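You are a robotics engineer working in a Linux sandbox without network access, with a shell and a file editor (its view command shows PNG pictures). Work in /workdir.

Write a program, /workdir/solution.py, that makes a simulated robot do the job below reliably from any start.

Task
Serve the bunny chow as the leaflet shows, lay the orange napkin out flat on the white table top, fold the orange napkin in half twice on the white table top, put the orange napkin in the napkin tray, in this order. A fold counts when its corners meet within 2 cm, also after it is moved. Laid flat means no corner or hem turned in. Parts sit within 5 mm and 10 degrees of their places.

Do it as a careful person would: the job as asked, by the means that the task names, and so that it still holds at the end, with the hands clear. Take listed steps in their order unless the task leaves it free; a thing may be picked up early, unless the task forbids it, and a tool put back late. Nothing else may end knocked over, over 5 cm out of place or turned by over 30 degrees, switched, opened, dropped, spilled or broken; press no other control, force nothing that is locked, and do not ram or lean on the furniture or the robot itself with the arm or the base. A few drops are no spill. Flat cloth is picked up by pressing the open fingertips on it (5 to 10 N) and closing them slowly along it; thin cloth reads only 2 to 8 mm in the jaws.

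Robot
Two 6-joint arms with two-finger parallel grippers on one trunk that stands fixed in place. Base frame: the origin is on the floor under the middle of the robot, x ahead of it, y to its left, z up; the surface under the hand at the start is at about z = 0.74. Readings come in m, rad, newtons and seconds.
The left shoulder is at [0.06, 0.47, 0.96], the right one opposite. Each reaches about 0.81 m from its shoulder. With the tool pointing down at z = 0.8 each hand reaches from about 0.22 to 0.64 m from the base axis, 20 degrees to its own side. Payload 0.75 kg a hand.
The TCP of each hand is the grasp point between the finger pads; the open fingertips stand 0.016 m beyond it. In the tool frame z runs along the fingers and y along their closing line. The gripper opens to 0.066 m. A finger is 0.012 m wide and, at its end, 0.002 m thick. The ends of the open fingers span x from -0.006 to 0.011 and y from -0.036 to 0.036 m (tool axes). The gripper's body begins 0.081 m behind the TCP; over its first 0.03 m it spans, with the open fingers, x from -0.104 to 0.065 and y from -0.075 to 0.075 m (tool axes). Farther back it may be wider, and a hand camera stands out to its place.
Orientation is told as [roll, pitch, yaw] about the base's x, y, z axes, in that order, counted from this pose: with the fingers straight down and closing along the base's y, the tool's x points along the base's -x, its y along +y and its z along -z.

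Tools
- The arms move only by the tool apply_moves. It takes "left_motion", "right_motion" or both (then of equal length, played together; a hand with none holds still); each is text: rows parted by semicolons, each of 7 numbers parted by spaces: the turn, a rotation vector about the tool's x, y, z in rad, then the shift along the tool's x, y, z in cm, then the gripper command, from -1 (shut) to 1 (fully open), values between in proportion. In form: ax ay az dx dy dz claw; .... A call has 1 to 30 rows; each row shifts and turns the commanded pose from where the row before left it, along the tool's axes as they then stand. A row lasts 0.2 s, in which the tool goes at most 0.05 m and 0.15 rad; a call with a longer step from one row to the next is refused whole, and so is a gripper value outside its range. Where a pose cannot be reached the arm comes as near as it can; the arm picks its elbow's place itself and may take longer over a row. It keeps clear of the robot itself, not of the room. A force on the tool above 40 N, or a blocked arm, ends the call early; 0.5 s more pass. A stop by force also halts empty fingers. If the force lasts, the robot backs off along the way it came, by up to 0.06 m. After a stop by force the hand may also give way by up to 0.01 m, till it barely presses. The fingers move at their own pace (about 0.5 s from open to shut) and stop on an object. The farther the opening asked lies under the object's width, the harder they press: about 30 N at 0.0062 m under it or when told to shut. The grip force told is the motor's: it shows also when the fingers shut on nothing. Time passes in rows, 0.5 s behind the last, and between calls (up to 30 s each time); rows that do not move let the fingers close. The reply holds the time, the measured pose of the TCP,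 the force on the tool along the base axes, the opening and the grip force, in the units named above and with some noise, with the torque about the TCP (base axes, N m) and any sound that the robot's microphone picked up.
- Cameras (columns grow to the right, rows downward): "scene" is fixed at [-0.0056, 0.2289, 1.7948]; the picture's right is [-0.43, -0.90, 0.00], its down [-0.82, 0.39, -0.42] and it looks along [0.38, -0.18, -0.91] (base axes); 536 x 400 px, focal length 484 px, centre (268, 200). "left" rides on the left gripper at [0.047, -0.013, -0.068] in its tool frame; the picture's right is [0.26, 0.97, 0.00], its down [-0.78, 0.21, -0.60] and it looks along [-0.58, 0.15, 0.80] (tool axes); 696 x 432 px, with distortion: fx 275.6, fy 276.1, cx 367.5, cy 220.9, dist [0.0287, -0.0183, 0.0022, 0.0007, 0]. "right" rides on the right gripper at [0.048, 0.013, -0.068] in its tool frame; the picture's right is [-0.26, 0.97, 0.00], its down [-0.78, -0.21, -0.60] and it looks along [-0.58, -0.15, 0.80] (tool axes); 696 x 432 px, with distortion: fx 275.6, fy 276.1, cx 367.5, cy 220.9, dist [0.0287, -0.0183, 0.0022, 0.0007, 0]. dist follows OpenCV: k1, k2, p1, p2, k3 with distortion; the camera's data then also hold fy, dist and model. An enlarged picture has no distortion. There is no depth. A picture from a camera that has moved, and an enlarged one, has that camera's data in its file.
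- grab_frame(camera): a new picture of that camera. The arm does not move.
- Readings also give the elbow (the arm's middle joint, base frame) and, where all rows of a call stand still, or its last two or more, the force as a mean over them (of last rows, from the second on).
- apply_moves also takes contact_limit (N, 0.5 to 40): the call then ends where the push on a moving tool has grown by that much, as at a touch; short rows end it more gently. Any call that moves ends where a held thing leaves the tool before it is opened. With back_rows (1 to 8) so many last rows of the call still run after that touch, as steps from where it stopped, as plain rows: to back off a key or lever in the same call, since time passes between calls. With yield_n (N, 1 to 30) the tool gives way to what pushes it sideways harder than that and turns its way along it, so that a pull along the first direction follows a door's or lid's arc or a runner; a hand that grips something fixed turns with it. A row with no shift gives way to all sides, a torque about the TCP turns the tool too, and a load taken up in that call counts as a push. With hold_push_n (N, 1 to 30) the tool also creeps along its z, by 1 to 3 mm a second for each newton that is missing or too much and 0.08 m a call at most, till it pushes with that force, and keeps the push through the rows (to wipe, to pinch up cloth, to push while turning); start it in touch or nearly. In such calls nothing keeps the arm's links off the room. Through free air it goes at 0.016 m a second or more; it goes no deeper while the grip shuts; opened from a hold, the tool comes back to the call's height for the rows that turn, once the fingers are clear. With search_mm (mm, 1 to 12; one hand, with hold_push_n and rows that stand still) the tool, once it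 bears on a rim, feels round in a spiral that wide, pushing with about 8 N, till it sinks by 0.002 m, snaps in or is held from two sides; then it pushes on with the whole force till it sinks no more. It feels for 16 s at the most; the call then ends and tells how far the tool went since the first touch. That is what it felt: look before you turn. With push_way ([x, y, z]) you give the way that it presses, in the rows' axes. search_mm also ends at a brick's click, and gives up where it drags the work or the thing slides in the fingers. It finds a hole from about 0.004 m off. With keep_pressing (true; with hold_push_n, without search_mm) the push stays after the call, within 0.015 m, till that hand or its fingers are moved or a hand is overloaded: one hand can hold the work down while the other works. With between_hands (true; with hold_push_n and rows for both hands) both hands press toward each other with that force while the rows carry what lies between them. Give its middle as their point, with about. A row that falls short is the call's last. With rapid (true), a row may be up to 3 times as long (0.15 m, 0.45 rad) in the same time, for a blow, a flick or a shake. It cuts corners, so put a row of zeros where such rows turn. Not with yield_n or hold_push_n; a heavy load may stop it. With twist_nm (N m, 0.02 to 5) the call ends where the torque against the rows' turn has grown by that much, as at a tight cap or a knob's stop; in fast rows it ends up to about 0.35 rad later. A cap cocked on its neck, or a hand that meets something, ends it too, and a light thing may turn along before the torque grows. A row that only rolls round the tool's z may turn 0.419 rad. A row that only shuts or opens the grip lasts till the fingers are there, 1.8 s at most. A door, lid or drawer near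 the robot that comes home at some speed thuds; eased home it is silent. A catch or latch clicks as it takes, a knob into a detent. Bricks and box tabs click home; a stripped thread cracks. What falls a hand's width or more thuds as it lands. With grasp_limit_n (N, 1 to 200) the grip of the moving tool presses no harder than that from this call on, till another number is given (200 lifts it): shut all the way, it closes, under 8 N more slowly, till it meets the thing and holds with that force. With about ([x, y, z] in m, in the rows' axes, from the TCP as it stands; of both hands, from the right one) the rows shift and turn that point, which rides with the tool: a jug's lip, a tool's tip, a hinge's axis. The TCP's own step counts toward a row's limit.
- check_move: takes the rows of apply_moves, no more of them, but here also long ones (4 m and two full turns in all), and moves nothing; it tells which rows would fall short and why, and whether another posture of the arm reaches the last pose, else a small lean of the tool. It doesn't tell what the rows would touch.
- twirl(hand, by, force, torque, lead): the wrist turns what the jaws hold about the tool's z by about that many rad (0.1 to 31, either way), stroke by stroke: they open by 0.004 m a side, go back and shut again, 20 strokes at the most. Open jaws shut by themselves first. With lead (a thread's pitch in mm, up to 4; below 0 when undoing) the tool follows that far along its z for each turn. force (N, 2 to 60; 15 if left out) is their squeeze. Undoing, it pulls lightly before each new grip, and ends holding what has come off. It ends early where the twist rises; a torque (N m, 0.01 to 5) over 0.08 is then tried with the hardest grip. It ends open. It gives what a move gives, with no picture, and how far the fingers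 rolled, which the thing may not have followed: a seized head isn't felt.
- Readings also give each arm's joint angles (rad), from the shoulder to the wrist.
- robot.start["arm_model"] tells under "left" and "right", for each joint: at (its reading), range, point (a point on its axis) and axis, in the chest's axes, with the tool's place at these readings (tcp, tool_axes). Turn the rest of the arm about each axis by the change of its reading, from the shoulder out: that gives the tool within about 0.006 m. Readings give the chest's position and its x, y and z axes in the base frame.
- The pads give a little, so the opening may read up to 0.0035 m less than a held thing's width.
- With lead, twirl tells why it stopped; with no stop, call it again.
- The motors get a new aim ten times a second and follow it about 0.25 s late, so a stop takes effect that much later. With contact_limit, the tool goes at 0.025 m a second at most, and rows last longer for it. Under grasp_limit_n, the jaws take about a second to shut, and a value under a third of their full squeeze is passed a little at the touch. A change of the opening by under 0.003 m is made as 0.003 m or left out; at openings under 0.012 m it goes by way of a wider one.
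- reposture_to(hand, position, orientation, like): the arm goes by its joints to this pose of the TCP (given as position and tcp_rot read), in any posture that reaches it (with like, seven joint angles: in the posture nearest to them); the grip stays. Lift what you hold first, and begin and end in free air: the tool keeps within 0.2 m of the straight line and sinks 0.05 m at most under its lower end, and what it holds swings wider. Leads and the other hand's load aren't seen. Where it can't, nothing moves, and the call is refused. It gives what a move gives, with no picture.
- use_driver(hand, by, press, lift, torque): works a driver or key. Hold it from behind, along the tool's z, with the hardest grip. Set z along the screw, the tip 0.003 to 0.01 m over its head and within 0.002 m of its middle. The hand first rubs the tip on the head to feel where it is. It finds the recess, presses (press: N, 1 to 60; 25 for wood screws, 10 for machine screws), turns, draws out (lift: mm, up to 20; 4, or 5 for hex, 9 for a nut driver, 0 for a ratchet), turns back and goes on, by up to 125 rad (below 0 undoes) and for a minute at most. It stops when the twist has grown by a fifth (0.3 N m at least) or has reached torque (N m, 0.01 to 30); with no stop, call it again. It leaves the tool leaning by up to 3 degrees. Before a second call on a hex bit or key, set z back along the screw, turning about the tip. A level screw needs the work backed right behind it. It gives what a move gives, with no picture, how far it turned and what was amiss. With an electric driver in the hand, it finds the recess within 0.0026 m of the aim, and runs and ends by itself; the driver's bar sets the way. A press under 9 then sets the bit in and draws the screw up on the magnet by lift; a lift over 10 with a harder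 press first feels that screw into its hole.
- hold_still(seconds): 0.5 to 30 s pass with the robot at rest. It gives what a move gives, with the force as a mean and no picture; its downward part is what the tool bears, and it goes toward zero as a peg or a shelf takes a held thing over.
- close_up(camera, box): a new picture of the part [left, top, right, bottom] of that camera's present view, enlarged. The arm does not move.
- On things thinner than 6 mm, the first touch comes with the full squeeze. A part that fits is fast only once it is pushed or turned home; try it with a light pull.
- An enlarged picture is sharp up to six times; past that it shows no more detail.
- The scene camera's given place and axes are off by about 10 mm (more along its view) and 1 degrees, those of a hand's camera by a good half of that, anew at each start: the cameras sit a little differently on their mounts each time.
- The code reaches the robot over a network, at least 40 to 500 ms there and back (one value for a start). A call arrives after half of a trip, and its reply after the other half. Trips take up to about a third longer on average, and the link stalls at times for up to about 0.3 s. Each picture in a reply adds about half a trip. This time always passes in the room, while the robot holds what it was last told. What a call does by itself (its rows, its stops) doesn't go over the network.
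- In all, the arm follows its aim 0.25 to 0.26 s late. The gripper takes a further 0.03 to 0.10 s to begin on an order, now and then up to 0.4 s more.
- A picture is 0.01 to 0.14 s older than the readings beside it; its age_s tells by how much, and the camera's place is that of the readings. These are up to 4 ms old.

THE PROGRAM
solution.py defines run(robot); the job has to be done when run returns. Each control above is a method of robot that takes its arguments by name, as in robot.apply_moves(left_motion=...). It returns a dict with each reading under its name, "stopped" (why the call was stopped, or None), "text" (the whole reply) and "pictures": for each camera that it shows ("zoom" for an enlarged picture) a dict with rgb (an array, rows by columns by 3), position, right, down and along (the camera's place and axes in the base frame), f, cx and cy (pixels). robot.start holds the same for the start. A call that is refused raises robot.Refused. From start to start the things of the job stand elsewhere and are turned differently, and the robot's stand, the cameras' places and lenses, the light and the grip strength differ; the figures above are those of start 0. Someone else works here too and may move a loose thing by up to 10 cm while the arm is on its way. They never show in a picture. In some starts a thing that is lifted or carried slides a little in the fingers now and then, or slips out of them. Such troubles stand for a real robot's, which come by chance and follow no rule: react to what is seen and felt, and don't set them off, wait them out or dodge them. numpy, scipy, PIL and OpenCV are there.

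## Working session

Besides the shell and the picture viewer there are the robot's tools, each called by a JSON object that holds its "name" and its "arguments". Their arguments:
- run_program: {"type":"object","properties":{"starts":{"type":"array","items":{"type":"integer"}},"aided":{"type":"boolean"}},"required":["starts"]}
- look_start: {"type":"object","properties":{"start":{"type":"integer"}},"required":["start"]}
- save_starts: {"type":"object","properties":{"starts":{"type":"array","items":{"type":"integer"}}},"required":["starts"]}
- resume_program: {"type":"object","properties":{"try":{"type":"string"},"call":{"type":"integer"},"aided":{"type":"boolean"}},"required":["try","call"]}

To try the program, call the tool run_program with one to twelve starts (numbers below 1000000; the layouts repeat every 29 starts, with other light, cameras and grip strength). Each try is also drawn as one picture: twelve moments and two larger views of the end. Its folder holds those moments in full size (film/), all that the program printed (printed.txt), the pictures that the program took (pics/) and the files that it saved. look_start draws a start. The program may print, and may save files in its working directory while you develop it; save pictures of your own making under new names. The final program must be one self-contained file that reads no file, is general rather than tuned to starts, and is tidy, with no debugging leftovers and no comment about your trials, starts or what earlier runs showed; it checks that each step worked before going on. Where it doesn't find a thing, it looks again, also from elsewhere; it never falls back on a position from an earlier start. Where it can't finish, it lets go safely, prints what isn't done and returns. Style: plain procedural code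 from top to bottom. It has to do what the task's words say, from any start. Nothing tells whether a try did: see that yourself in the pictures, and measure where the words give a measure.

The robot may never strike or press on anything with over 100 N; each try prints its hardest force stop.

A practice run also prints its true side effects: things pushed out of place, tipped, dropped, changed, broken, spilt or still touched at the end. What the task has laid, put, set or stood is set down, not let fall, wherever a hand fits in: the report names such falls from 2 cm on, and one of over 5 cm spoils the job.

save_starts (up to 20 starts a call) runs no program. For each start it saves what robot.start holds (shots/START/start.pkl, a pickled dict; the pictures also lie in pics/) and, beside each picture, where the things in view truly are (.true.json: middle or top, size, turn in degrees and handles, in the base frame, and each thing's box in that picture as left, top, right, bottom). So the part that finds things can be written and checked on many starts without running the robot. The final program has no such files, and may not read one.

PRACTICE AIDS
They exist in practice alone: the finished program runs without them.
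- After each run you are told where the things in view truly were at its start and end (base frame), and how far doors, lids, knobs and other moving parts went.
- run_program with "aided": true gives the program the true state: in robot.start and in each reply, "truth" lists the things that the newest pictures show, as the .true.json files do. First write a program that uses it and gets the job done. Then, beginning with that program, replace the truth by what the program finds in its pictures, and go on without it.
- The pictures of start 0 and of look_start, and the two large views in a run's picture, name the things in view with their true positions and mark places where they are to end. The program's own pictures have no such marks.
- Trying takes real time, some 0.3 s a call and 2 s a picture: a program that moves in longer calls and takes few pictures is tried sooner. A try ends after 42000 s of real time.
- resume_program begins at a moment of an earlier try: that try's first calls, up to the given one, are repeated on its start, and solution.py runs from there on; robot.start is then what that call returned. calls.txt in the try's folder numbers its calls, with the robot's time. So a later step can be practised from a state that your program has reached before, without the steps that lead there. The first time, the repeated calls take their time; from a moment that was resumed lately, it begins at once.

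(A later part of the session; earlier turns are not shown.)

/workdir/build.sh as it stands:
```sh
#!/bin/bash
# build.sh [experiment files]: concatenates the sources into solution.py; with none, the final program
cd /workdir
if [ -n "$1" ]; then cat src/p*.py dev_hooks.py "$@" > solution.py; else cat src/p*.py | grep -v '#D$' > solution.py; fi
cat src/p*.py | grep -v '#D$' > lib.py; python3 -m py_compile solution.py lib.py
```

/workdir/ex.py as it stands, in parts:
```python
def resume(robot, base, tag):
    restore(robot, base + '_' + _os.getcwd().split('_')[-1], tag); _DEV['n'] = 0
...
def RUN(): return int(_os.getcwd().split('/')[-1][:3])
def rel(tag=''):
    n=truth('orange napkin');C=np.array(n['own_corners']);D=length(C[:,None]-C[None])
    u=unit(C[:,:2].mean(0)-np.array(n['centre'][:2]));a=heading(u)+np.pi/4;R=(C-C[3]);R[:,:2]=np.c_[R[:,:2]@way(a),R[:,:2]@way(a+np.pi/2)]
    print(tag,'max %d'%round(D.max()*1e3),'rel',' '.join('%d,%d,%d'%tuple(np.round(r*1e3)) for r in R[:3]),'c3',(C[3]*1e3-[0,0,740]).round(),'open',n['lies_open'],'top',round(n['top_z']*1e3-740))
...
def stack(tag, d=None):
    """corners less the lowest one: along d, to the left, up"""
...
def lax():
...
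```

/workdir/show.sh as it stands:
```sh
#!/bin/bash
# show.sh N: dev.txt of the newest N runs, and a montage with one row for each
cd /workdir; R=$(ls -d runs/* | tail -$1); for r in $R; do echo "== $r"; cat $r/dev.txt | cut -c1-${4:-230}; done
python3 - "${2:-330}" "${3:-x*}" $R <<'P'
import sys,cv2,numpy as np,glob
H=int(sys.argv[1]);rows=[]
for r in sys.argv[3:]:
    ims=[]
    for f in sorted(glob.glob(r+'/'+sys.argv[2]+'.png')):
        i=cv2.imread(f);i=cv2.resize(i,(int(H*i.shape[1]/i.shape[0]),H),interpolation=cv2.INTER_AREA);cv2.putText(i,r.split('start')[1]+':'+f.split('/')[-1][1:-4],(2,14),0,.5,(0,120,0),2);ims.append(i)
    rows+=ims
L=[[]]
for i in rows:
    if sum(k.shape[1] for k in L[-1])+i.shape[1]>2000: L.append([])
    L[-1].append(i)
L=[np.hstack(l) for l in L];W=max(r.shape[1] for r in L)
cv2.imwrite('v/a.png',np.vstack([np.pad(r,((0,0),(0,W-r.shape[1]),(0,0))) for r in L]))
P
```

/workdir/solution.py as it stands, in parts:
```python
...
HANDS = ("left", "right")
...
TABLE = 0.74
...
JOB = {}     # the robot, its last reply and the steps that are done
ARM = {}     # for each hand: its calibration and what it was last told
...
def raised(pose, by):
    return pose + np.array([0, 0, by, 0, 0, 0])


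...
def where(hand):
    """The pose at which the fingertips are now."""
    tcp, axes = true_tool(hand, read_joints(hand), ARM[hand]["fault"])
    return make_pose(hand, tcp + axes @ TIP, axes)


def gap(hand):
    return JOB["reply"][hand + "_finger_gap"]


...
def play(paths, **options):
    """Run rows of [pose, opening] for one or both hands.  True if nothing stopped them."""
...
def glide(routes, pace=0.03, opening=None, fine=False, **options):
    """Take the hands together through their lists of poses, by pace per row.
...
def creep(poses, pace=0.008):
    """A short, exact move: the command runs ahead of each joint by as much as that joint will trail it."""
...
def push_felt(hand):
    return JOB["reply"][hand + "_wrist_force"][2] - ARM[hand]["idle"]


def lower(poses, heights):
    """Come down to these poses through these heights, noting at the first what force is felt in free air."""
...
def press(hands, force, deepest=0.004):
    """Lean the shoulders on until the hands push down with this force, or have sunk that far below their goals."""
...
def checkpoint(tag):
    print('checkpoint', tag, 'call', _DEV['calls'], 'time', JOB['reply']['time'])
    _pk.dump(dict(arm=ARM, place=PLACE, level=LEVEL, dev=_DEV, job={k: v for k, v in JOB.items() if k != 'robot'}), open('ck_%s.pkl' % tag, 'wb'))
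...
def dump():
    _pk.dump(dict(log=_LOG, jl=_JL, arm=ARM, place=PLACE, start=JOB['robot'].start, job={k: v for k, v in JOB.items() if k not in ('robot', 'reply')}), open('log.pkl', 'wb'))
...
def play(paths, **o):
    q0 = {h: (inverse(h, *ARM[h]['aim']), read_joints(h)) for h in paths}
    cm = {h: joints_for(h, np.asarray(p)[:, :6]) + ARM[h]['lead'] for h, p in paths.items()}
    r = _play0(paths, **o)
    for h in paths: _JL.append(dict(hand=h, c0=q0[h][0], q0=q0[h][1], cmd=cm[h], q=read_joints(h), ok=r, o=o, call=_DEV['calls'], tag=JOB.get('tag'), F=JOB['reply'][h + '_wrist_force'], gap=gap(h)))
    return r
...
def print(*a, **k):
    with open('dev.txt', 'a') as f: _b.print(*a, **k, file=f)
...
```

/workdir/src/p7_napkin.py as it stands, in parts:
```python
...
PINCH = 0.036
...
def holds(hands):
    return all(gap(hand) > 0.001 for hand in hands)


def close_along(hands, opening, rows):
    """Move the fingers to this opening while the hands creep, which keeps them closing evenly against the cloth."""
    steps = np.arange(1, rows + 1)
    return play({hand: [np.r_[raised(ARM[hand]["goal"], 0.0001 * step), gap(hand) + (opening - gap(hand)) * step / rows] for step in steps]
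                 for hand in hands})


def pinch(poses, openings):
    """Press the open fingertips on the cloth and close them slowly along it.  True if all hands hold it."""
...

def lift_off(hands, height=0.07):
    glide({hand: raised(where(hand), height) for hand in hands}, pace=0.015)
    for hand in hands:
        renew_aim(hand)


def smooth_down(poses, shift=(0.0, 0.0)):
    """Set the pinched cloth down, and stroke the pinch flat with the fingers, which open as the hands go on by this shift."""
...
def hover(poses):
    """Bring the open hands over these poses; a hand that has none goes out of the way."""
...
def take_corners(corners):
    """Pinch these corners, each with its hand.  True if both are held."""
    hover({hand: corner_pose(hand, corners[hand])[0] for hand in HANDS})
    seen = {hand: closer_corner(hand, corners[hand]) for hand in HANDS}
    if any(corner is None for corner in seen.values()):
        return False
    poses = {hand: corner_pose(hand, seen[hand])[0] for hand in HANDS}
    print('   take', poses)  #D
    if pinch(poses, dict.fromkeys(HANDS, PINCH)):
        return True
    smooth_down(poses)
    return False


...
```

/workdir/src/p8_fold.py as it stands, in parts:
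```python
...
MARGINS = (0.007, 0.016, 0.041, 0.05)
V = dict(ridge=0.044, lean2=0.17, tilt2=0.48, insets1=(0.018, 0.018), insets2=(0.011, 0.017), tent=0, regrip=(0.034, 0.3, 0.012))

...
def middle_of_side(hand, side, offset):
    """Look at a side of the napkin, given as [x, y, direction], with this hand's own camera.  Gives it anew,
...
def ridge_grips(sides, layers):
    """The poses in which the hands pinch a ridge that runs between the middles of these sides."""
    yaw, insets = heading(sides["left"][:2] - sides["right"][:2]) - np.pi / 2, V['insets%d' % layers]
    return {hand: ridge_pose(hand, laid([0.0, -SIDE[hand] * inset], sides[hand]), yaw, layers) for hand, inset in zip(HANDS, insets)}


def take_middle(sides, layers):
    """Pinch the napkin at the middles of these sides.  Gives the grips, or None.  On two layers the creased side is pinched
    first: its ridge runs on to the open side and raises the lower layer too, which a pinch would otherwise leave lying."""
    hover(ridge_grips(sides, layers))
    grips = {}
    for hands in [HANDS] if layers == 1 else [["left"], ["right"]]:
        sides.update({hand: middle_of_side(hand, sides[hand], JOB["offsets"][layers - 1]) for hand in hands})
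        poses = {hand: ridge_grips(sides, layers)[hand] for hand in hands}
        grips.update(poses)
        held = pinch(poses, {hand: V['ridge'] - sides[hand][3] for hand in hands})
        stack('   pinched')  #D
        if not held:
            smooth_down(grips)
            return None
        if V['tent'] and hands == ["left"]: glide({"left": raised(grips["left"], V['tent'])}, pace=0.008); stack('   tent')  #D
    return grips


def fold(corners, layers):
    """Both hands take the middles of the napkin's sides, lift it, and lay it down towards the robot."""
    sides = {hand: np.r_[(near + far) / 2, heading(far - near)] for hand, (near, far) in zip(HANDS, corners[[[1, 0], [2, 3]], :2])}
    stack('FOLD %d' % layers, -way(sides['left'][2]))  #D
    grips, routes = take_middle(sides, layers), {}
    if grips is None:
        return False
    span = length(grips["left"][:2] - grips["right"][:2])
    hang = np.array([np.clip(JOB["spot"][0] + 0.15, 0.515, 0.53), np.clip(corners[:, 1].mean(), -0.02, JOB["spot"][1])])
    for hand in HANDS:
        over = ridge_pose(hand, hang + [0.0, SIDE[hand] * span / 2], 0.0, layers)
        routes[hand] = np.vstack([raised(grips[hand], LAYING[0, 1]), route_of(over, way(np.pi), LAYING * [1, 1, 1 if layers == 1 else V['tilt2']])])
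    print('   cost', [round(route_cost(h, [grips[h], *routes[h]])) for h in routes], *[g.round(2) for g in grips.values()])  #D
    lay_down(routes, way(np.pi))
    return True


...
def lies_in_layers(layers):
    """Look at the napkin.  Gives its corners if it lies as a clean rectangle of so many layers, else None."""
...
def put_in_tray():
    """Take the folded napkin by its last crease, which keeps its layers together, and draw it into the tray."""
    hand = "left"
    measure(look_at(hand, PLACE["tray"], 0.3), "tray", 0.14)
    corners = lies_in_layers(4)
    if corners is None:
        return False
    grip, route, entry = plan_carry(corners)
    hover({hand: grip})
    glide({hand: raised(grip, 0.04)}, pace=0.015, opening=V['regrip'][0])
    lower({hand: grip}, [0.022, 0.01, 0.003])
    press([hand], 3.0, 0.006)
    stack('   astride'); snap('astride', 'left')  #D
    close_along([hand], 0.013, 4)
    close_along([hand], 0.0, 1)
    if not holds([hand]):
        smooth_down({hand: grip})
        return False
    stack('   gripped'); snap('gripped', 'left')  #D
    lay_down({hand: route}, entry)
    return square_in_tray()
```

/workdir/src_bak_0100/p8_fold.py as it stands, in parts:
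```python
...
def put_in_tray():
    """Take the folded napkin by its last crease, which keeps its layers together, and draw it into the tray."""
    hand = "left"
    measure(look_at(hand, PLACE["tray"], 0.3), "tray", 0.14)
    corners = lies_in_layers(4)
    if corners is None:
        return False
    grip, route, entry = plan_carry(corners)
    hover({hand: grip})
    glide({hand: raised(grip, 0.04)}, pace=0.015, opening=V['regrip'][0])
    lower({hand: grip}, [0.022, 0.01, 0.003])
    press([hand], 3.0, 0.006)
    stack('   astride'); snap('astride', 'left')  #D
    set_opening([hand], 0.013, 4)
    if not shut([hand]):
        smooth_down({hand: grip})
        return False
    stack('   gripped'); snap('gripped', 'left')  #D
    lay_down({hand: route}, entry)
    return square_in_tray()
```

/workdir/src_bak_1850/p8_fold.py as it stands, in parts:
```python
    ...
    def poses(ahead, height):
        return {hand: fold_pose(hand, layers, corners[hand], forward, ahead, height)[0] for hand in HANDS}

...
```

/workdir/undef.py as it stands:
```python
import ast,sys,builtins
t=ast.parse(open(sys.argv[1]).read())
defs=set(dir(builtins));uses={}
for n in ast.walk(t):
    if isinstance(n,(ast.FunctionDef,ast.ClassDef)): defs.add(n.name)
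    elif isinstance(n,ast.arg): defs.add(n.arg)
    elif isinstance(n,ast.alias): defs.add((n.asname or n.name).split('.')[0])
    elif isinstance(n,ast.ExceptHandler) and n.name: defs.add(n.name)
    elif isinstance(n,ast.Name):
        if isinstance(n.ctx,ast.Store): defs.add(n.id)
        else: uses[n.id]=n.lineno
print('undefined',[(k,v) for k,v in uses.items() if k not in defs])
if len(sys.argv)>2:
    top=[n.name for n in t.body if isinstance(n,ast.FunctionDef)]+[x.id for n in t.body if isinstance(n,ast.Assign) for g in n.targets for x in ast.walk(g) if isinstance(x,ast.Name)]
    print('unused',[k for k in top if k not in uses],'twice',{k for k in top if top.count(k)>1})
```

```bash
cd /workdir && for r in runs/12[2-9]_start* runs/130_start14; do echo "$r $(grep -m1 VARIANT $r/dev.txt)"; sed -n '/FOLD 2/,/hang/p' $r/dev.txt | grep -v cost | sed 's/\[[0-9]*\] stop[^]]*\]//; s/| z.*//; s/FOLD 2 \[[^]]*\]//' | tr '\n' ' ' | tr -s ' ' | cut -c1-330; echo; done 2>/dev/null | grep -v '^$' | paste - - | sed 's/runs.//'
```

```text
122_start14 	 1>2: -8,7,0 0>2: -302,-9,0 3>2: -295,1,0 touch [ 0 -1 4] 7N 52 [2 2 4] 7N 52 2.6s [0.0145, 0.0147] gathered 1>2: -3,4,0 0>2: -278,-15,0 3>2: -265,-2,0 lift [3, 2] 4 1.1s gap [(0.0025, 33), (0.0018, 33)] pinched 1>2: 2,2,-1 0>2: -279,-15,-1 3>2: -265,4,-1 hang 1>2: 20,-31,-16 0>2: 15,-30,-16 3>2: -22,6,4 
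123_start14 	 1>2: -8,7,0 0>2: -302,-9,0 3>2: -295,1,0 touch [ 1 -2 3] 7N 63 [3 2 4] 8N 63 3.9s [0.013, 0.012] gathered 1>2: -7,5,0 0>2: -255,-17,0 3>2: -243,-6,0 lift [4, 3] 5 1.3s gap [(0.0025, 33), (0.0025, 33)] pinched 1>2: -3,3,0 0>2: -260,-13,0 3>2: -237,8,0 hang 1>2: -7,-6,-1 0>2: -17,-21,-24 3>2: -4,1,-1 
124_start14 	 1>2: -8,7,0 0>2: -302,-9,0 3>2: -295,1,0 touch [1 0 3] 13N 63 [3 3 3] 12N 63 3.3s [0.014, 0.0135] gathered 1>2: -9,6,0 0>2: -249,-9,0 3>2: -240,-2,1 lift [7, 3] 1 5.6s gap [(0.0035, 3), (0.009, 33)] pinched 1>2: -7,6,0 0>2: -251,-4,0 3>2: -242,2,1 hang 1>2: -11,0,-2 0>2: -18,-1,-11 3>2: -17,1,-2 
125_start14 	 1>2: -8,7,0 0>2: -302,-9,0 3>2: -295,1,0 touch [ 1 -1 3] 13N 56 [1 0 3] 14N 56 4.2s [0.0112, 0.011] gathered 1>2: -10,8,0 0>2: -259,-2,0 3>2: -252,6,1 lift [7, 2] 0 5.7s gap [(0.0025, 33), (0.003, 7)] pinched 1>2: -4,5,0 0>2: -265,5,0 3>2: -252,16,0 hang 1>2: -14,-2,-5 0>2: -15,-1,-3 3>2: -13,9,8 
126_start30 VARIANT (0.056, 13, 0.013, 0.001)	 1>2: 6,0,-1 0>2: -290,3,-1 3>2: -292,2,6 touch [ 1 -2 3] 13N 56 [2 1 3] 13N 56 3.0s [0.0115, 0.0109] gathered 1>2: 9,-2,0 0>2: -248,4,-1 3>2: -249,1,5 lift [7, 0] 0 0.9s gap [(0.0024, 27), (0.0032, 27)] pinched 1>2: 17,-7,1 0>2: -247,9,0 3>2: -246,7,6 hang 1>2: 0,-6,-20 0>2: -9,-5,-19 3>2: -14,-5,-12 
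126_start31 VARIANT (0.062, 13, 0.014, 0.001)	 1>2: 2,6,-1 0>2: -293,6,-1 3>2: -291,8,0 touch [ 2 -2 3] 14N 62 [2 1 3] 12N 62 2.9s [0.0121, 0.0131] gathered 1>2: 1,5,-1 0>2: -244,-2,-1 3>2: -241,-1,0 lift [0, 0] 0 5.8s gap [(0.0025, 33), (0.0067, 10)] pinched 1>2: 1,6,-1 0>2: -240,1,-1 3>2: -235,4,0 hang 1>2: -11,-1,-7 0>2: -13,-22,-28 3>2: -13,-5,-5 
126_start32 VARIANT (0.056, 13, 0.013, 0.001)	 1>2: -15,2,0 0>2: -310,-17,0 3>2: -294,3,0 touch [ 1 -1 1] 12N 56 [0 1 2] 13N 56 8.9s [0.0185, 0.0166] gathered 1>2: -15,5,0 0>2: -271,-2,0 3>2: -254,16,0 lift [5, 1] 0 1.1s gap [(0.0019, 33), (0.0026, 33)] pinched 1>2: -16,6,0 0>2: -281,-9,0 3>2: -261,13,0 hang 1>2: -2,1,14 0>2: -29,-57,-3 3>2: -14,-41,13 
126_start33 VARIANT (0.062, 13, 0.014, 0.001)	 1>2: -11,3,0 0>2: -305,-16,0 3>2: -288,-19,1 touch [ 1 -1 2] 12N 62 [1 1 3] 12N 62 2.5s [0.0122, 0.013] gathered 1>2: -10,2,0 0>2: -252,-21,0 3>2: -234,-24,1 lift [0, 1] 0 5.5s gap [(0.0044, 3), (0.0101, 20)] pinched 1>2: -10,1,0 0>2: -248,-24,0 3>2: -230,-27,1 hang 1>2: 45,-86,-25 0>2: -29,-98,-25 3>2: -9,-58,0 
126_start34 VARIANT (0.056, 13, 0.013, 0.001)	 1>2: -10,-2,-2 0>2: -301,-18,-2 3>2: -292,11,-2 touch [ 1 -1 2] 13N 56 [1 4 4] 14N 56 2.4s [0.0134, 0.012] gathered 1>2: -11,-2,-2 0>2: -262,-27,-2 3>2: -242,9,-2 lift [1, 0] 0 5.5s gap [(0.0019, 33), (0.0029, 8)] pinched 1>2: -7,-6,-1 0>2: -258,-45,-1 3>2: -240,-10,-1 hang 1>2: -1,-17,-7 0>2: -14,-57,-34 3>2: -12,-39,-18 
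126_start35 VARIANT (0.062, 13, 0.014, 0.001)	 1>2: 4,5,-1 0>2: -291,1,-1 3>2: -291,1,0 touch [ 2 -1 2] 14N 62 [2 2 2] 13N 62 4.3s [0.0129, 0.0138] gathered 1>2: 4,4,-1 0>2: -243,-5,-1 3>2: -243,-6,0 lift [0, 0] 0 5.6s gap [(0.0049, 5), (0.0097, 26)] pinched 1>2: 4,4,-1 0>2: -244,-5,-1 3>2: -244,-6,0 hang 1>2: -3,-5,-7 0>2: -19,-1,-20 3>2: -23,-8,-17 
126_start36 VARIANT (0.056, 13, 0.013, 0.001)	runs/126_start37 VARIANT (0.062, 13, 0.014, 0.001)
 1>2: 8,-21,0 0>2: -286,-15,0 3>2: -292,-5,3 touch [ 1 -2 3] 14N 62 [1 2 4] 14N 62 2.7s [0.0126, 0.0131] gathered 1>2: 10,-25,0 0>2: -238,-17,0 3>2: -243,-15,3 lift [0, 0] 1 1.1s gap [(0.0025, 33), (0.0092, 33)] pinched 1>2: 7,-30,0 0>2: -238,-12,0 3>2: -242,-10,3 hang 1>2: 12,-77,-25 0>2: 0,-43,-5 3>2: -17,-21,-5 	126_start38 VARIANT (0.056, 13, 0.013, 0.001)
 1>2: 7,-19,1 0>2: -288,-10,0 3>2: -296,-6,0 touch [ 0 -1 1] 12N 56 [0 2 4] 13N 56 2.4s [0.0123, 0.0126] gathered 1>2: 13,-24,1 0>2: -242,-28,0 3>2: -250,-31,1 lift [0, 0] 0 5.8s gap [(0.0029, 7), (0.0096, 32)] pinched 1>2: 15,-25,1 0>2: -244,-20,0 3>2: -250,-22,1 hang 1>2: 20,-67,-29 0>2: 11,-65,-29 3>2: -5,-16,-11 	126_start39 VARIANT (0.062, 13, 0.014, 0.001)
 1>2: 5,3,-1 0>2: -290,1,-1 3>2: -284,-4,9 touch [1 0 2] 14N 62 [0 1 3] 13N 62 5.0s [0.0142, 0.0122] gathered 1>2: 4,3,-1 0>2: -240,-3,-1 3>2: -233,-6,10 lift [0, 0] 0 1.5s gap [(0.0026, 9), (0.0092, 28)] pinched 1>2: 5,3,-1 0>2: -238,-4,-1 3>2: -231,-8,10 hang 1>2: 31,-50,-30 0>2: -11,-54,-30 3>2: -37,15,-1 	126_start40 VARIANT (0.056, 13, 0.013, 0.001)
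 1>2: -12,-22,-17 0>2: -293,2,-14 3>2: -292,4,-14 touch [ 3 -2 3] 13N 56 [3 4 2] 12N 56 3.0s [0.011, 0.0118] gathered 1>2: -1,-9,-20 0>2: -255,0,-17 3>2: -250,2,-17 lift [6, 2] 0 5.5s gap [(0.003, 7), (0.0034, 4)] pinched 1>2: -2,4,-4 0>2: -261,1,-1 3>2: -249,9,-2 hang 1>2: -14,0,-4 0>2: -23,3,0 3>2: -18,24,22 	126_start41 VARIANT (0.062, 13, 0.014, 0.001)
 1>2: -2,4,0 0>2: -296,5,0 3>2: -292,6,2 touch [0 0 1] 12N 62 [2 1 3] 13N 62 9.0s [0.0127, 0.013] gathered 1>2: -1,4,0 0>2: -253,9,0 3>2: -242,11,2 lift [0, 0] 0 5.6s gap [(0.0037, 4), (0.0096, 30)] pinched 1>2: -1,4,0 0>2: -252,3,0 3>2: -242,6,2 hang 1>2: 22,-40,-21 0>2: 15,-39,-21 3>2: -20,11,14 	127_start14 
128_start14 	runs/129_start14 
130_start14 	
```

```bash
cd /workdir && python3 - <<'E'
p='src/p7_napkin.py';s=open(p).read()
old=s[s.index('def close_along'):s.index('def lift_off')]
new='''def close_along(openings):
    """Close the fingers slowly to these openings while the hands creep, which keeps them closing evenly against the cloth."""
    rows = int(max(gap(hand) - opening for hand, opening in openings.items()) / 0.006) + 1
    return play({hand: [np.r_[raised(ARM[hand]["goal"], 0.0001 * step), gap(hand) + (opening - gap(hand)) * step / rows]
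                        for step in range(1, rows + 1)] for hand, opening in openings.items()})


def gather(poses, openings, rest):
    """Press the open fingertips on the cloth and close them along it to the opening that is to remain: a ridge rises between them."""
    for hand in poses:
        ARM[hand]["opening"] = openings[hand]
    glide({hand: raised(pose, 0.04) for hand, pose in poses.items()}, pace=0.015, grasp_limit_n=200)
    lower(poses, [0.022, 0.01, 0.003])
    for _ in range(3):
        press(poses, V['force'], 0.012)
        print('   touch', *[(str(((where(h) - poses[h]) * 1e3).round()[:3].astype(int)) + ' %.0fN %.0f' % (push_felt(h), gap(h) * 1e3)) for h in poses], end='')  #D
        if close_along(dict.fromkeys(poses, rest)) or max(map(gap, poses)) < rest + 0.004:
            break
    print(' loose', [round(gap(h) * 1e3) for h in poses], end='')  #D


def shut(hands):
    """Shut the fingers on the ridge between them.  True if all hands hold it."""
    if max(map(gap, hands)) > 0.017:
        close_along(dict.fromkeys(hands, 0.013))
    for _ in range(3):
        play({hand: [np.r_[raised(ARM[hand]["goal"], 0.0001), 0.0]] for hand in hands})
        if all(JOB["reply"][hand + "_grasp_force"] > 15 or gap(hand) < 0.004 for hand in hands):
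            break
    print(' gap', [(gap(h), round(JOB['reply'][h + '_grasp_force'])) for h in hands], _, [round((where(h)[2] - TABLE) * 1e3) for h in hands])  #D
    return holds(hands)


def ease_off(hands, height):
    """Raise the pressing fingertips by this much, in small steps."""
    floors = {hand: where(hand)[2] for hand in hands}
    creep({hand: raised(where(hand), height) for hand in hands})
    for _ in range(8):
        low = [hand for hand in hands if where(hand)[2] < floors[hand] + height - 0.001]
        if not low:
            break
        glide({hand: raised(ARM[hand]["goal"], 0.002) for hand in low}, pace=0.002, fine=True)
    print(' lift', [round((where(h)[2] - floors[h]) * 1e3) for h in hands], _, end='')  #D


'''
s=s.replace(old,new).replace("    if pinch(poses, dict.fromkeys(HANDS, PINCH)):","    gather(poses, dict.fromkeys(HANDS, PINCH), 0.013)\n    if shut(poses):")
open(p,'w').write(s)
p='src/p8_fold.py';s=open(p).read()
old=s[s.index('def take_middle'):s.index('def fold(')]
new='''def take_middle(sides, layers):
    """Pinch the napkin at the middles of these sides.  Gives the grips, or None."""
    hover(ridge_grips(sides, layers))
    sides = {hand: middle_of_side(hand, sides[hand], JOB["offsets"][layers - 1]) for hand in HANDS}
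    grips, (opening, rest, lift) = ridge_grips(sides, layers), V['ridge%d' % layers]
    gather(grips, {hand: max(opening - sides[hand][3], rest) for hand in HANDS}, rest)
    stack('   gathered')  #D
    if lift: ease_off(HANDS, lift)
    held = shut(HANDS)
    stack('   pinched')  #D
    if held:
        return grips
    smooth_down(grips)
    return None


'''
s=s.replace(old,new)
s=s.replace("ridge=0.044,","force=7.0, ridge1=(0.044, 0.013, 0), ridge2=(0.06, 0.028, 0.004),").replace(" tent=0,","").replace("insets2=(0.011, 0.017)","insets2=(0.016, 0.018)")
s=s.replace('''    close_along([hand], 0.013, 4)
    close_along([hand], 0.0, 1)
    if not holds([hand]):
''','''    if not shut([hand]):
''')
open(p,'w').write(s)
E
cat > e46.py <<'E'
def run(robot):
    resume(robot,['135','122'][RUN()%2],'turned');lax();JOB['offsets']=[-.0045,.0045]
    V.update([dict(),dict(ridge2=(.064,.03,.004),force=10)][(RUN()-140)//2%2]);print(V['ridge2'])
    try:
        if fold(JOB['Q'],2):
            rel('F2');checkpoint('f2');lies_in_layers(4)
    finally: dump()
E
./build.sh ex.py e46.py && python3 undef.py solution.py; ls runs | tail -1
```

```text
undefined []
139_start14
```

{"name": "resume_program", "arguments": {"try": "135_start14", "call": 382, "aided": true}}

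```text
start 14: the program ran to its end; ended at 667 s after 36 calls; force stops 0; side effects: none; picture: runs/140_start14/film.png
truly, at the start (base frame, m): serving board middle [0.342, -0.11, 0.748], turned -89.0 degrees; curry-filled loaf middle [0.513, -0.287, 0.77], turned -31.0 degrees; bread plug middle [0.606, -0.083, 0.752], turned 174.0 degrees; sambal spoon middle [0.574, 0.01, 0.746], turned -164.0 degrees; carrot sambal dish middle [0.433, -0.435, 0.756], turned -149.0 degrees; chutney dish middle [0.612, -0.211, 0.756], turned -106.0 degrees; raita dish middle [0.633, -0.367, 0.756], turned -51.0 degrees; orange napkin middle [0.487, 0.172, 0.758], its own corners [[0.466, 0.178, 0.74], [0.434, 0.091, 0.757], [0.5, 0.05, 0.741], [0.572, 0.255, 0.741]], 31% lying open; white table top top [0.556, 0.04, 0.74], turned -90.0 degrees; tray top [0.516, 0.475, 0.745], turned -113.0 degrees
truly, at the end (base frame, m): serving board middle [0.362, -0.278, 0.748], turned -85.0 degrees; curry-filled loaf middle [0.355, -0.216, 0.779], turned 95.0 degrees; bread plug middle [0.355, -0.215, 0.812], turned -85.0 degrees; sambal spoon middle [0.311, -0.321, 0.755], turned -83.0 degrees; carrot sambal dish middle [0.413, -0.285, 0.765], turned 125.0 degrees; chutney dish middle [0.418, -0.349, 0.765], turned -126.0 degrees; raita dish middle [0.361, -0.322, 0.765], turned -51.0 degrees; orange napkin middle [0.404, 0.002, 0.743], its own corners [[0.481, -0.074, 0.741], [0.479, -0.044, 0.742], [0.469, -0.056, 0.741], [0.466, -0.082, 0.741]], 28% lying open; white table top top [0.556, 0.04, 0.74], turned -90.0 degrees; tray top [0.516, 0.475, 0.745], turned -113.0 degrees; leaflet middle [0.765, -0.085, 0.873], turned -92.0 degrees
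```

{"name": "resume_program", "arguments": {"try": "122_start14", "call": 379, "aided": true}}

```text
start 14: the program ran to its end; ended at 663 s after 34 calls; force stops 0; side effects: none; picture: runs/141_start14/film.png
truly, at the start (base frame, m): serving board middle [0.342, -0.11, 0.748], turned -89.0 degrees; curry-filled loaf middle [0.513, -0.287, 0.77], turned -31.0 degrees; bread plug middle [0.606, -0.083, 0.752], turned 174.0 degrees; sambal spoon middle [0.574, 0.01, 0.746], turned -164.0 degrees; carrot sambal dish middle [0.433, -0.435, 0.756], turned -149.0 degrees; chutney dish middle [0.612, -0.211, 0.756], turned -106.0 degrees; raita dish middle [0.633, -0.367, 0.756], turned -51.0 degrees; orange napkin middle [0.487, 0.172, 0.758], its own corners [[0.466, 0.178, 0.74], [0.434, 0.091, 0.757], [0.5, 0.05, 0.741], [0.572, 0.255, 0.741]], 31% lying open; white table top top [0.556, 0.04, 0.74], turned -90.0 degrees; tray top [0.516, 0.475, 0.745], turned -113.0 degrees
truly, at the end (base frame, m): serving board middle [0.362, -0.278, 0.748], turned -85.0 degrees; curry-filled loaf middle [0.355, -0.216, 0.779], turned 95.0 degrees; bread plug middle [0.355, -0.215, 0.812], turned -85.0 degrees; sambal spoon middle [0.311, -0.321, 0.755], turned -83.0 degrees; carrot sambal dish middle [0.413, -0.285, 0.765], turned 125.0 degrees; chutney dish middle [0.418, -0.349, 0.765], turned -126.0 degrees; raita dish middle [0.361, -0.322, 0.765], turned -51.0 degrees; orange napkin middle [0.402, 0.0, 0.743], its own corners [[0.485, -0.056, 0.741], [0.458, -0.078, 0.745], [0.455, -0.08, 0.746], [0.472, -0.07, 0.742]], 28% lying open; white table top top [0.556, 0.04, 0.74], turned -90.0 degrees; tray top [0.516, 0.475, 0.745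], turned -113.0 degrees; leaflet middle [0.765, -0.085, 0.873], turned -92.0 degrees
```

```bash
cd /workdir && ./show.sh 2 300
```

```text
== runs/140_start14
(0.06, 0.028, 0.004)
FOLD 2 1>2: -6,7,0 0>2: -300,3,0 3>2: -297,7,0 | z 1 top 7 max 300
   middle left ahead -1 taken 0 hem 2 score 0.52
   middle right ahead -1 taken 0 hem 4 score 0.61
   touch [ 0 -2  3] 8N 60 [2 2 3] 8N 60 loose [27, 28]   gathered 1>2: -6,6,0 0>2: -269,1,0 3>2: -264,4,1 | z 1 top 19 max 269
 lift [6, 3] 7 gap [(0.0025, 33), (0.0027, 33)] 0 [11, 11]
   pinched 1>2: -11,2,-1 0>2: -249,9,-1 3>2: -233,17,-1 | z 2 top 32 max 249
   cost [203, 203] [0.42 0.06 0.74 0.   0.17 1.61] [ 0.42 -0.05  0.74  0.    0.17 -1.53]
   hang 1>2: -4,-10,-7 0>2: -18,10,-8 3>2: -17,21,8 | z 25 top 173 max 37
   low [10, 6] [0.0032, 0.0027] 1>2: -11,-11,1 0>2: -11,18,0 3>2: 6,27,0 | z 1 top 27 max 42
   off 1>2: -11,-11,1 0>2: -11,19,0 3>2: 4,26,0 | z 1 top 17 max 40
F2 max 40 rel 15,8,0 14,38,1 4,26,0 c3 [466. -82.   1.] open 0.28 top 17
checkpoint f2 call 412 time 651.6
L4 share 0.262 [0.48 0.   0.87 0.36] [-11.  -8.   2.   3.] 481,-74,1 479,-44,2 469,-56,1 466,-82,1 open 0.28 top 17 d01,12,23,30,02,13 [30, 16, 26, 17, 22, 40]
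== runs/141_start14
(0.06, 0.028, 0.004)
FOLD 2 1>2: -8,7,0 0>2: -302,-7,0 3>2: -295,3,0 | z 1 top 15 max 302
   middle left ahead -2 taken 2 hem -1 score 0.56
   middle right ahead 0 taken 0 hem 4 score 0.65
   touch [ 3 -1  3] 6N 58 [2 1 3] 7N 60 loose [26, 26]   gathered 1>2: -9,7,0 0>2: -268,-13,0 3>2: -261,-3,0 | z 1 top 26 max 269
 lift [6, 4] 7 gap [(0.0025, 33), (0.0025, 33)] 0 [9, 14]
   pinched 1>2: -3,3,0 0>2: -242,-18,0 3>2: -229,-4,0 | z 1 top 37 max 243
   cost [203, 203] [0.42 0.06 0.74 0.   0.17 1.62] [ 0.42 -0.05  0.74  0.    0.17 -1.52]
   hang 1>2: -21,2,-2 0>2: -25,-23,-19 3>2: -19,-2,-4 | z 30 top 181 max 39
   low [5, 13] [0.0025, 0.0027] 1>2: -3,-1,-1 0>2: -31,-22,-5 3>2: -18,-8,-4 | z 6 top 36 max 39
   off 1>2: -3,-2,-1 0>2: -31,-22,-5 3>2: -18,-9,-4 | z 6 top 18 max 39
F2 max 39 rel 12,15,-1 -14,-9,3 -17,-11,4 c3 [472. -70.   2.] open 0.28 top 18
checkpoint f2 call 408 time 647.5
L4 share 0.256 [0.69 0.59 0.72 0.  ] [-5. -3. -1.  3.] 485,-56,1 458,-78,5 455,-80,6 472,-70,2 open 0.28 top 18 d01,12,23,30,02,13 [35, 4, 20, 19, 39, 16]
```

```bash
cd /workdir && for r in runs/12[16]_start*; do echo "${r#runs/} $(sed -n '/FOLD 2/,$p' $r/dev.txt | grep -E 'gap|hang|off|TRAY|F2' | sed -E 's/.*(gap \[[^]]*\]).*/\1/; s/^ *(hang|off) (.*) \| z.*top ([0-9]+) max ([0-9]+)/\1 \4 (top \3)/; s/(F2|TRAY) max ([0-9]+).*open ([0-9.]+).*/\1 \2 \3/' | tr '\n' ';' | cut -c1-240)"; done; sed -n '/^def fold/,/^def turn_strip/p' src_bak_2320/p8_fold.py; grep -n "^V = " src_bak_2320/p8_fold.py
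```

```text
121_start18 gap [0.0032];hang 285 (top 123);off 283 (top 37);F2 283 0.36;gap [0.0028];hang 184 (top 171);off 160 (top 51);TRAY 160 0.29;TRAY 152 0.29;TRAY 160 0.28;TRAY 160 0.27;
121_start19 gap [0.0022];hang 58 (top 179);off 47 (top 25);F2 47 0.26;gap [0.0023];hang 46 (top 168);off 36 (top 22);TRAY 36 0.28;
121_start20 gap [0.0084];hang 255 (top 132);off 293 (top 41);F2 293 0.33;gap [0.0];
121_start21 gap [0.0025];hang 45 (top 176);off 45 (top 21);F2 45 0.27;gap [0.0049];hang 36 (top 159);off 28 (top 27);TRAY 28 0.27;
121_start22 gap [0.0022];hang 86 (top 145);off 113 (top 34);F2 113 0.25;gap [0.0];
121_start23 gap [0.0027];hang 16 (top 178);off 26 (top 20);F2 26 0.25;gap [0.0046];hang 26 (top 164);off 9 (top 21);TRAY 9 0.26;
121_start24 gap [0.002];hang 51 (top 175);off 59 (top 26);F2 59 0.27;gap [0.0];
121_start25 gap [0.0024];hang 44 (top 182);off 42 (top 19);F2 42 0.27;gap [0.0064];hang 43 (top 165);off 24 (top 32);TRAY 24 0.25;
121_start26 gap [0.0087];hang 248 (top 161);off 267 (top 48);F2 267 0.27;gap [0.0];
121_start27 gap [0.0022];hang 53 (top 188);off 43 (top 20);F2 43 0.27;gap [0.0019];hang 100 (top 159);off 142 (top 52);TRAY 142 0.28;TRAY 140 0.27;TRAY 139 0.27;TRAY 137 0.27;
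121_start28 gap [0.0017];hang 267 (top 165);off 269 (top 49);F2 269 0.24;gap [0.0017];hang 158 (top 164);off 163 (top 44);TRAY 163 0.3;TRAY 128 0.33;TRAY 136 0.33;TRAY 139 0.33;
121_start29 gap [0.0075];hang 195 (top 179);off 203 (top 53);F2 203 0.23;gap [0.0];
126_start30 gap [(0.0024, 27), (0.0032, 27)];hang 22 (top 176);off 32 (top 22);F2 32 0.27;gap [(0.007, 11)];hang 27 (top 178);off 11 (top 20);TRAY 11 0.26;
126_start31 gap [(0.0025, 33), (0.0067, 10)];hang 38 (top 174);off 43 (top 16);F2 43 0.28;gap [(0.0025, 32)];hang 45 (top 188);off 22 (top 29);TRAY 22 0.27;
126_start32 gap [(0.0019, 33), (0.0026, 33)];hang 66 (top 183);off 49 (top 31);F2 49 0.27;gap [(0.0015, 33)];hang 208 (top 184);off 196 (top 49);TRAY 196 0.3;TRAY 200 0.31;TRAY 201 0.3;TRAY 201 0.29;
126_start33 gap [(0.0044, 3), (0.0101, 20)];hang 105 (top 166);off 139 (top 23);F2 139 0.33;gap [(0.0018, 20)];hang 96 (top 183);off 134 (top 49);TRAY 134 0.28;TRAY 125 0.27;TRAY 126 0.25;TRAY 127 0.24;
126_start34 gap [(0.0019, 33), (0.0029, 8)];hang 68 (top 178);off 73 (top 24);F2 73 0.29;gap [(0.0017, 33)];hang 177 (top 184);off 176 (top 52);TRAY 176 0.28;TRAY 186 0.32;TRAY 187 0.33;TRAY 187 0.33;
126_start35 gap [(0.0049, 5), (0.0097, 26)];hang 29 (top 168);off 27 (top 20);F2 27 0.28;gap [(0.002, 27)];hang 45 (top 181);off 82 (top 51);TRAY 82 0.23;TRAY 104 0.24;TRAY 110 0.24;
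126_start36 
126_start37 gap [(0.0025, 33), (0.0092, 33)];hang 82 (top 174);off 98 (top 26);F2 98 0.28;gap [(0.0016, 33)];hang 197 (top 183);off 165 (top 58);TRAY 165 0.25;TRAY 165 0.26;TRAY 167 0.26;TRAY 166 0.26;
126_start38 gap [(0.0029, 7), (0.0096, 32)];hang 76 (top 173);off 92 (top 22);F2 92 0.3;gap [(0.0016, 32)];hang 173 (top 184);off 211 (top 47);TRAY 211 0.33;TRAY 206 0.34;TRAY 203 0.34;TRAY 203 0.34;
126_start39 gap [(0.0026, 9), (0.0092, 28)];hang 98 (top 169);off 92 (top 34);F2 92 0.27;gap [(0.0017, 28)];hang 191 (top 182);off 153 (top 54);TRAY 153 0.23;TRAY 154 0.24;
126_start40 gap [(0.003, 7), (0.0034, 4)];hang 37 (top 175);off 24 (top 19);F2 24 0.27;gap [(0.0019, 8)];hang 143 (top 175);off 142 (top 38);TRAY 142 0.31;TRAY 148 0.32;TRAY 131 0.3;TRAY 132 0.3;
126_start41 gap [(0.0037, 4), (0.0096, 30)];hang 75 (top 176);off 76 (top 29);F2 76 0.29;gap [(0.0, 23)];
def fold(grips, forward, back, layers):
    """Lift the napkin by these pinches on its middle and lay it down in this direction, beginning so far back."""
    stack('FOLD %d %s' % (layers, forward.round(2)), forward)  #D
    routes = {hand: laying_route(grip, forward, back) for hand, grip in grips.items()}
    print('   cost', [round(route_cost(h, routes[h])) for h in routes], *[g.round(2) for g in grips.values()], round(back, 2))  #D
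    hover(grips)
    held = pinch_ridge(grips, *((V['open1'], V['force1'], V['loose1']) if layers == 1 else (V['open2'], V['force2'], V['loose2'])))
    stack('   pinched')  #D
    if not held:
        smooth_down(grips)
        return False
    lay_down(routes, forward)
    return True


def first_fold(corners):
    """Both hands take the middles of the side hems, and lay the napkin down towards the robot."""
    forward, grips = unit((corners[[1, 2]] - corners[[0, 3]])[:, :2].sum(0)), {}
    for hand, (near, far) in zip(HANDS, (corners[[1, 0], :2], corners[[2, 3], :2])):
        point = laid([0.1475, -SIDE[hand] * 0.018], np.r_[near, heading(far - near)])
        grips[hand] = cloth_pose(hand, point, 0.0, heading(forward) + SIDE[hand] * np.pi / 2, FOLD_OPENING, -0.15)[0]
    return fold(grips, forward, min(0.52, JOB["spot"][0] + 0.13) - corners[:, 0].mean(), 1)


def second_fold(corners):
    """The left hand takes the middle of the folded napkin, and lays it down towards the tray."""
    forward = unit((corners[[0, 1]] - corners[[3, 2]])[:, :2].sum(0))
    point, plans = laid([0.0, -V['aside']], np.r_[corners[:, :2].mean(0), heading(forward)]), []
    for lean, back in combinations([0.0, -0.15, -0.3, -0.45], [0.05, 0.025, 0.0]):
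        grip = unwound("left", [*point, TABLE, 0.0, lean, heading(forward) - np.pi / 2])
        plans.append((route_cost("left", [grip, *laying_route(grip, forward, back)]) - 4 * lean - 10 * back, grip, back))
    _, grip, back = min(plans, key=lambda plan: plan[0])
    return fold({"left": grip}, forward, back, 2)


def lies_in_layers(layers):
    """Look at the napkin.  Gives its corners if it lies as a clean rectangle of so many layers, else None."""
    views = see_napkin()
    if views is None:
        return None
    corners = spread_corners(views)
    sides = np.sort(length(corners[:, :2] - np.roll(corners[:, :2], 1, 0)))
    excess = sides - NAPKIN / np.repeat([min(layers, 2), max(layers / 2, 1)], 2)
    nap('L%d share %.3f %s %s' % (layers, cloth_share(), corners[:, 3].round(2), (excess * 1e3).round())); topmap('L%d' % layers, views, cloth_box()[:2], marks=corners[:, :2])  #D
    return corners if excess.min() > -0.03 and excess.max() < 0.016 and 0.88 < layers * cloth_share() < 1.08 else None


def plan_carry(corners):
    """The grip on the middle of the last crease, the route from there into the tray, and the way in."""
    outward = unit((corners[[0, 1]] - corners[[3, 2]])[:, :2].sum(0))
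    opening, tilt, inset = V['regrip']
    point, plans = corners[:, :2].mean(0) + (0.0735 - inset) * outward, []
    grip = unwound("left", [*point, TABLE, 0.0, 0.0, heading(outward) - np.pi / 2])
    for entry in PLACE["tray"][2] + np.arange(4) * np.pi / 2:
        swing = wrap(entry - heading(outward))
        route = route_of(np.r_[PLACE["tray"][:2], grip[2:5], grip[5] + swing], way(entry), ENTERING)
        route = np.vstack([route_of(grip, outward, [(0.0, 0.165, 0.1)]), route])
        plans.append((route_cost("left", route, ["tray"]) + 3 * abs(swing), route, way(entry)))
    print('   carry costs', [round(p[0]) for p in plans], PLACE['tray'])  #D
    return raised(tipped(grip, outward, tilt), opening / 2 * tilt), *min(plans, key=lambda plan: plan[0])[1:]


def see_in_tray():
    """Look into the tray.  Gives the outline of the napkin there, or None."""
    views = [look_at("left", PLACE["tray"][:2] + [ahead, 0.0], 0.33) for ahead in (0.02, -0.06)]
    measure(views[1], "tray", 0.0)
    points = at_height(grid(PLACE["tray"][:2] - 0.18, PLACE["tray"][:2] + 0.18, 0.002), TABLE + TRAY_LEVEL)
    JOB["cloth"] = largest_piece(np.nan_to_num(from_above(views, [likeness(view, "cloth on wood") for view in views], points)) > 0.5, points)
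    topmap('tray', views, PLACE['tray'], .16, marks=[] if JOB['cloth'] is None else JOB['cloth'][::15]); rel('TRAY')  #D
    return JOB["cloth"]


def square_in_tray():
    """Slide the napkin under two fingertips until it lies within the tray's rim.  True once it is seen to."""
    for tries_left in (3, 2, 1, 0):
        if see_in_tray() is None:
            return False
        box, reach = cloth_box(), np.abs(own_frame(PLACE["tray"], JOB["cloth"])).max()
        print('   in tray', own_frame(PLACE['tray'], box[:2]).round(3), np.degrees(wrap(PLACE["tray"][2] - box[2], np.pi / 2)).round(), reach.round(3))  #D
        if reach < 0.092 or not tries_left:
            return reach < 0.1
        start = np.r_[at_height(box, TABLE + TRAY_LEVEL), 0.0, 0.0, 0.0]
        end = np.r_[at_height(PLACE["tray"], TABLE + TRAY_LEVEL), 0.0, 0.0, wrap(PLACE["tray"][2] - box[2], np.pi / 2)]
        slide([{"left": pose} for pose in np.linspace(start, end, 3)], OPENING)


def put_in_tray():
    """Take the folded napkin by its last crease, which keeps its layers together, and draw it into the tray."""
    hand = "left"
    measure(look_at(hand, PLACE["tray"], 0.3), "tray", 0.14)
    corners = lies_in_layers(4)
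    if corners is None:
        return False
    grip, route, entry = plan_carry(corners)
    hover({hand: grip})
    glide({hand: raised(grip, 0.04)}, pace=0.015, opening=V['regrip'][0])
    lower({hand: grip}, [0.022, 0.01, 0.003])
    press([hand], 3.0, 0.006)
    stack('   astride'); snap('astride', 'left')  #D
    set_opening([hand], 0.013, 4)
    if not shut([hand]):
        smooth_down({hand: grip})
        return False
    stack('   gripped'); snap('gripped', 'left')  #D
    lay_down({hand: route}, entry)
    return square_in_tray()
11:V = dict(lift=0.008, open1=0.048, force1=7.0, force2=8.0, loose1=0.013, loose2=0.013, open2=0.052, aside=0.0, regrip=(0.034, 0.3, 0.012))
```

```bash
cd /workdir && ls && wc -l src/*.py && cat build.sh
```

```text
D0.pkl
D15.pkl
D17.pkl
D8.pkl
__pycache__
bak1
build.sh
cal.py
cams4.pkl
costs.py
dev_hooks.py
dv.py
e1.py
e10.py
e11.py
e12.py
e13.py
e14.py
e15.py
e16.py
e17.py
e18.py
e19.py
e2.py
e20.py
e21.py
e22.py
e23.py
e24.py
e25.py
e26.py
e27.py
e28.py
e29.py
e3.py
e30.py
e31.py
e32.py
e33.py
e34.py
e35.py
e36.py
e37.py
e38.py
e39.py
e4.py
e40.py
e41.py
e42.py
e43.py
e44.py
e45.py
e46.py
e47.py
e5.py
e6.py
e7.py
e8.py
e9.py
ex.py
ex_cloth.py
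lay.py
lib.py
lv.py
m.sh
mg.py
mont.py
mt.py
off.py
pics
runs
shots
show.sh
sm.py
solution.py
src
src_bak_0100
src_bak_1850
src_bak_2140
src_bak_2320
src_old_1206
start0
stops.py
stripes.py
t1.py
t10.py
t11.py
t12.py
t13.py
t14.py
t15.py
t16.py
t17.py
t18.py
t19.py
t2.py
t20.py
t21.py
t22.py
t23.py
t24.py
t25.py
t26.py
t27.py
t28.py
t3.py
t30.py
t31.py
t32.py
t33.py
t34.py
t4.py
t40.py
t41.py
t4b.py
t5.py
t56.py
t6.py
t7.py
t8.py
t9.py
undef.py
v
xl.py
   285 src/p1_arms.py
   447 src/p2_sight.py
   165 src/p3_survey.py
   125 src/p4_room.py
   457 src/p5_serve.py
    73 src/p6_board.py
   333 src/p7_napkin.py
   205 src/p8_fold.py
    73 src/p9_run.py
  2163 total
#!/bin/bash
# build.sh [experiment files]: concatenates the sources into solution.py; with none, the final program
cd /workdir
if [ -n "$1" ]; then cat src/p*.py dev_hooks.py "$@" > solution.py; else cat src/p*.py | grep -v '#D$' > solution.py; fi
cat src/p*.py | grep -v '#D$' > lib.py; python3 -m py_compile solution.py lib.py
```

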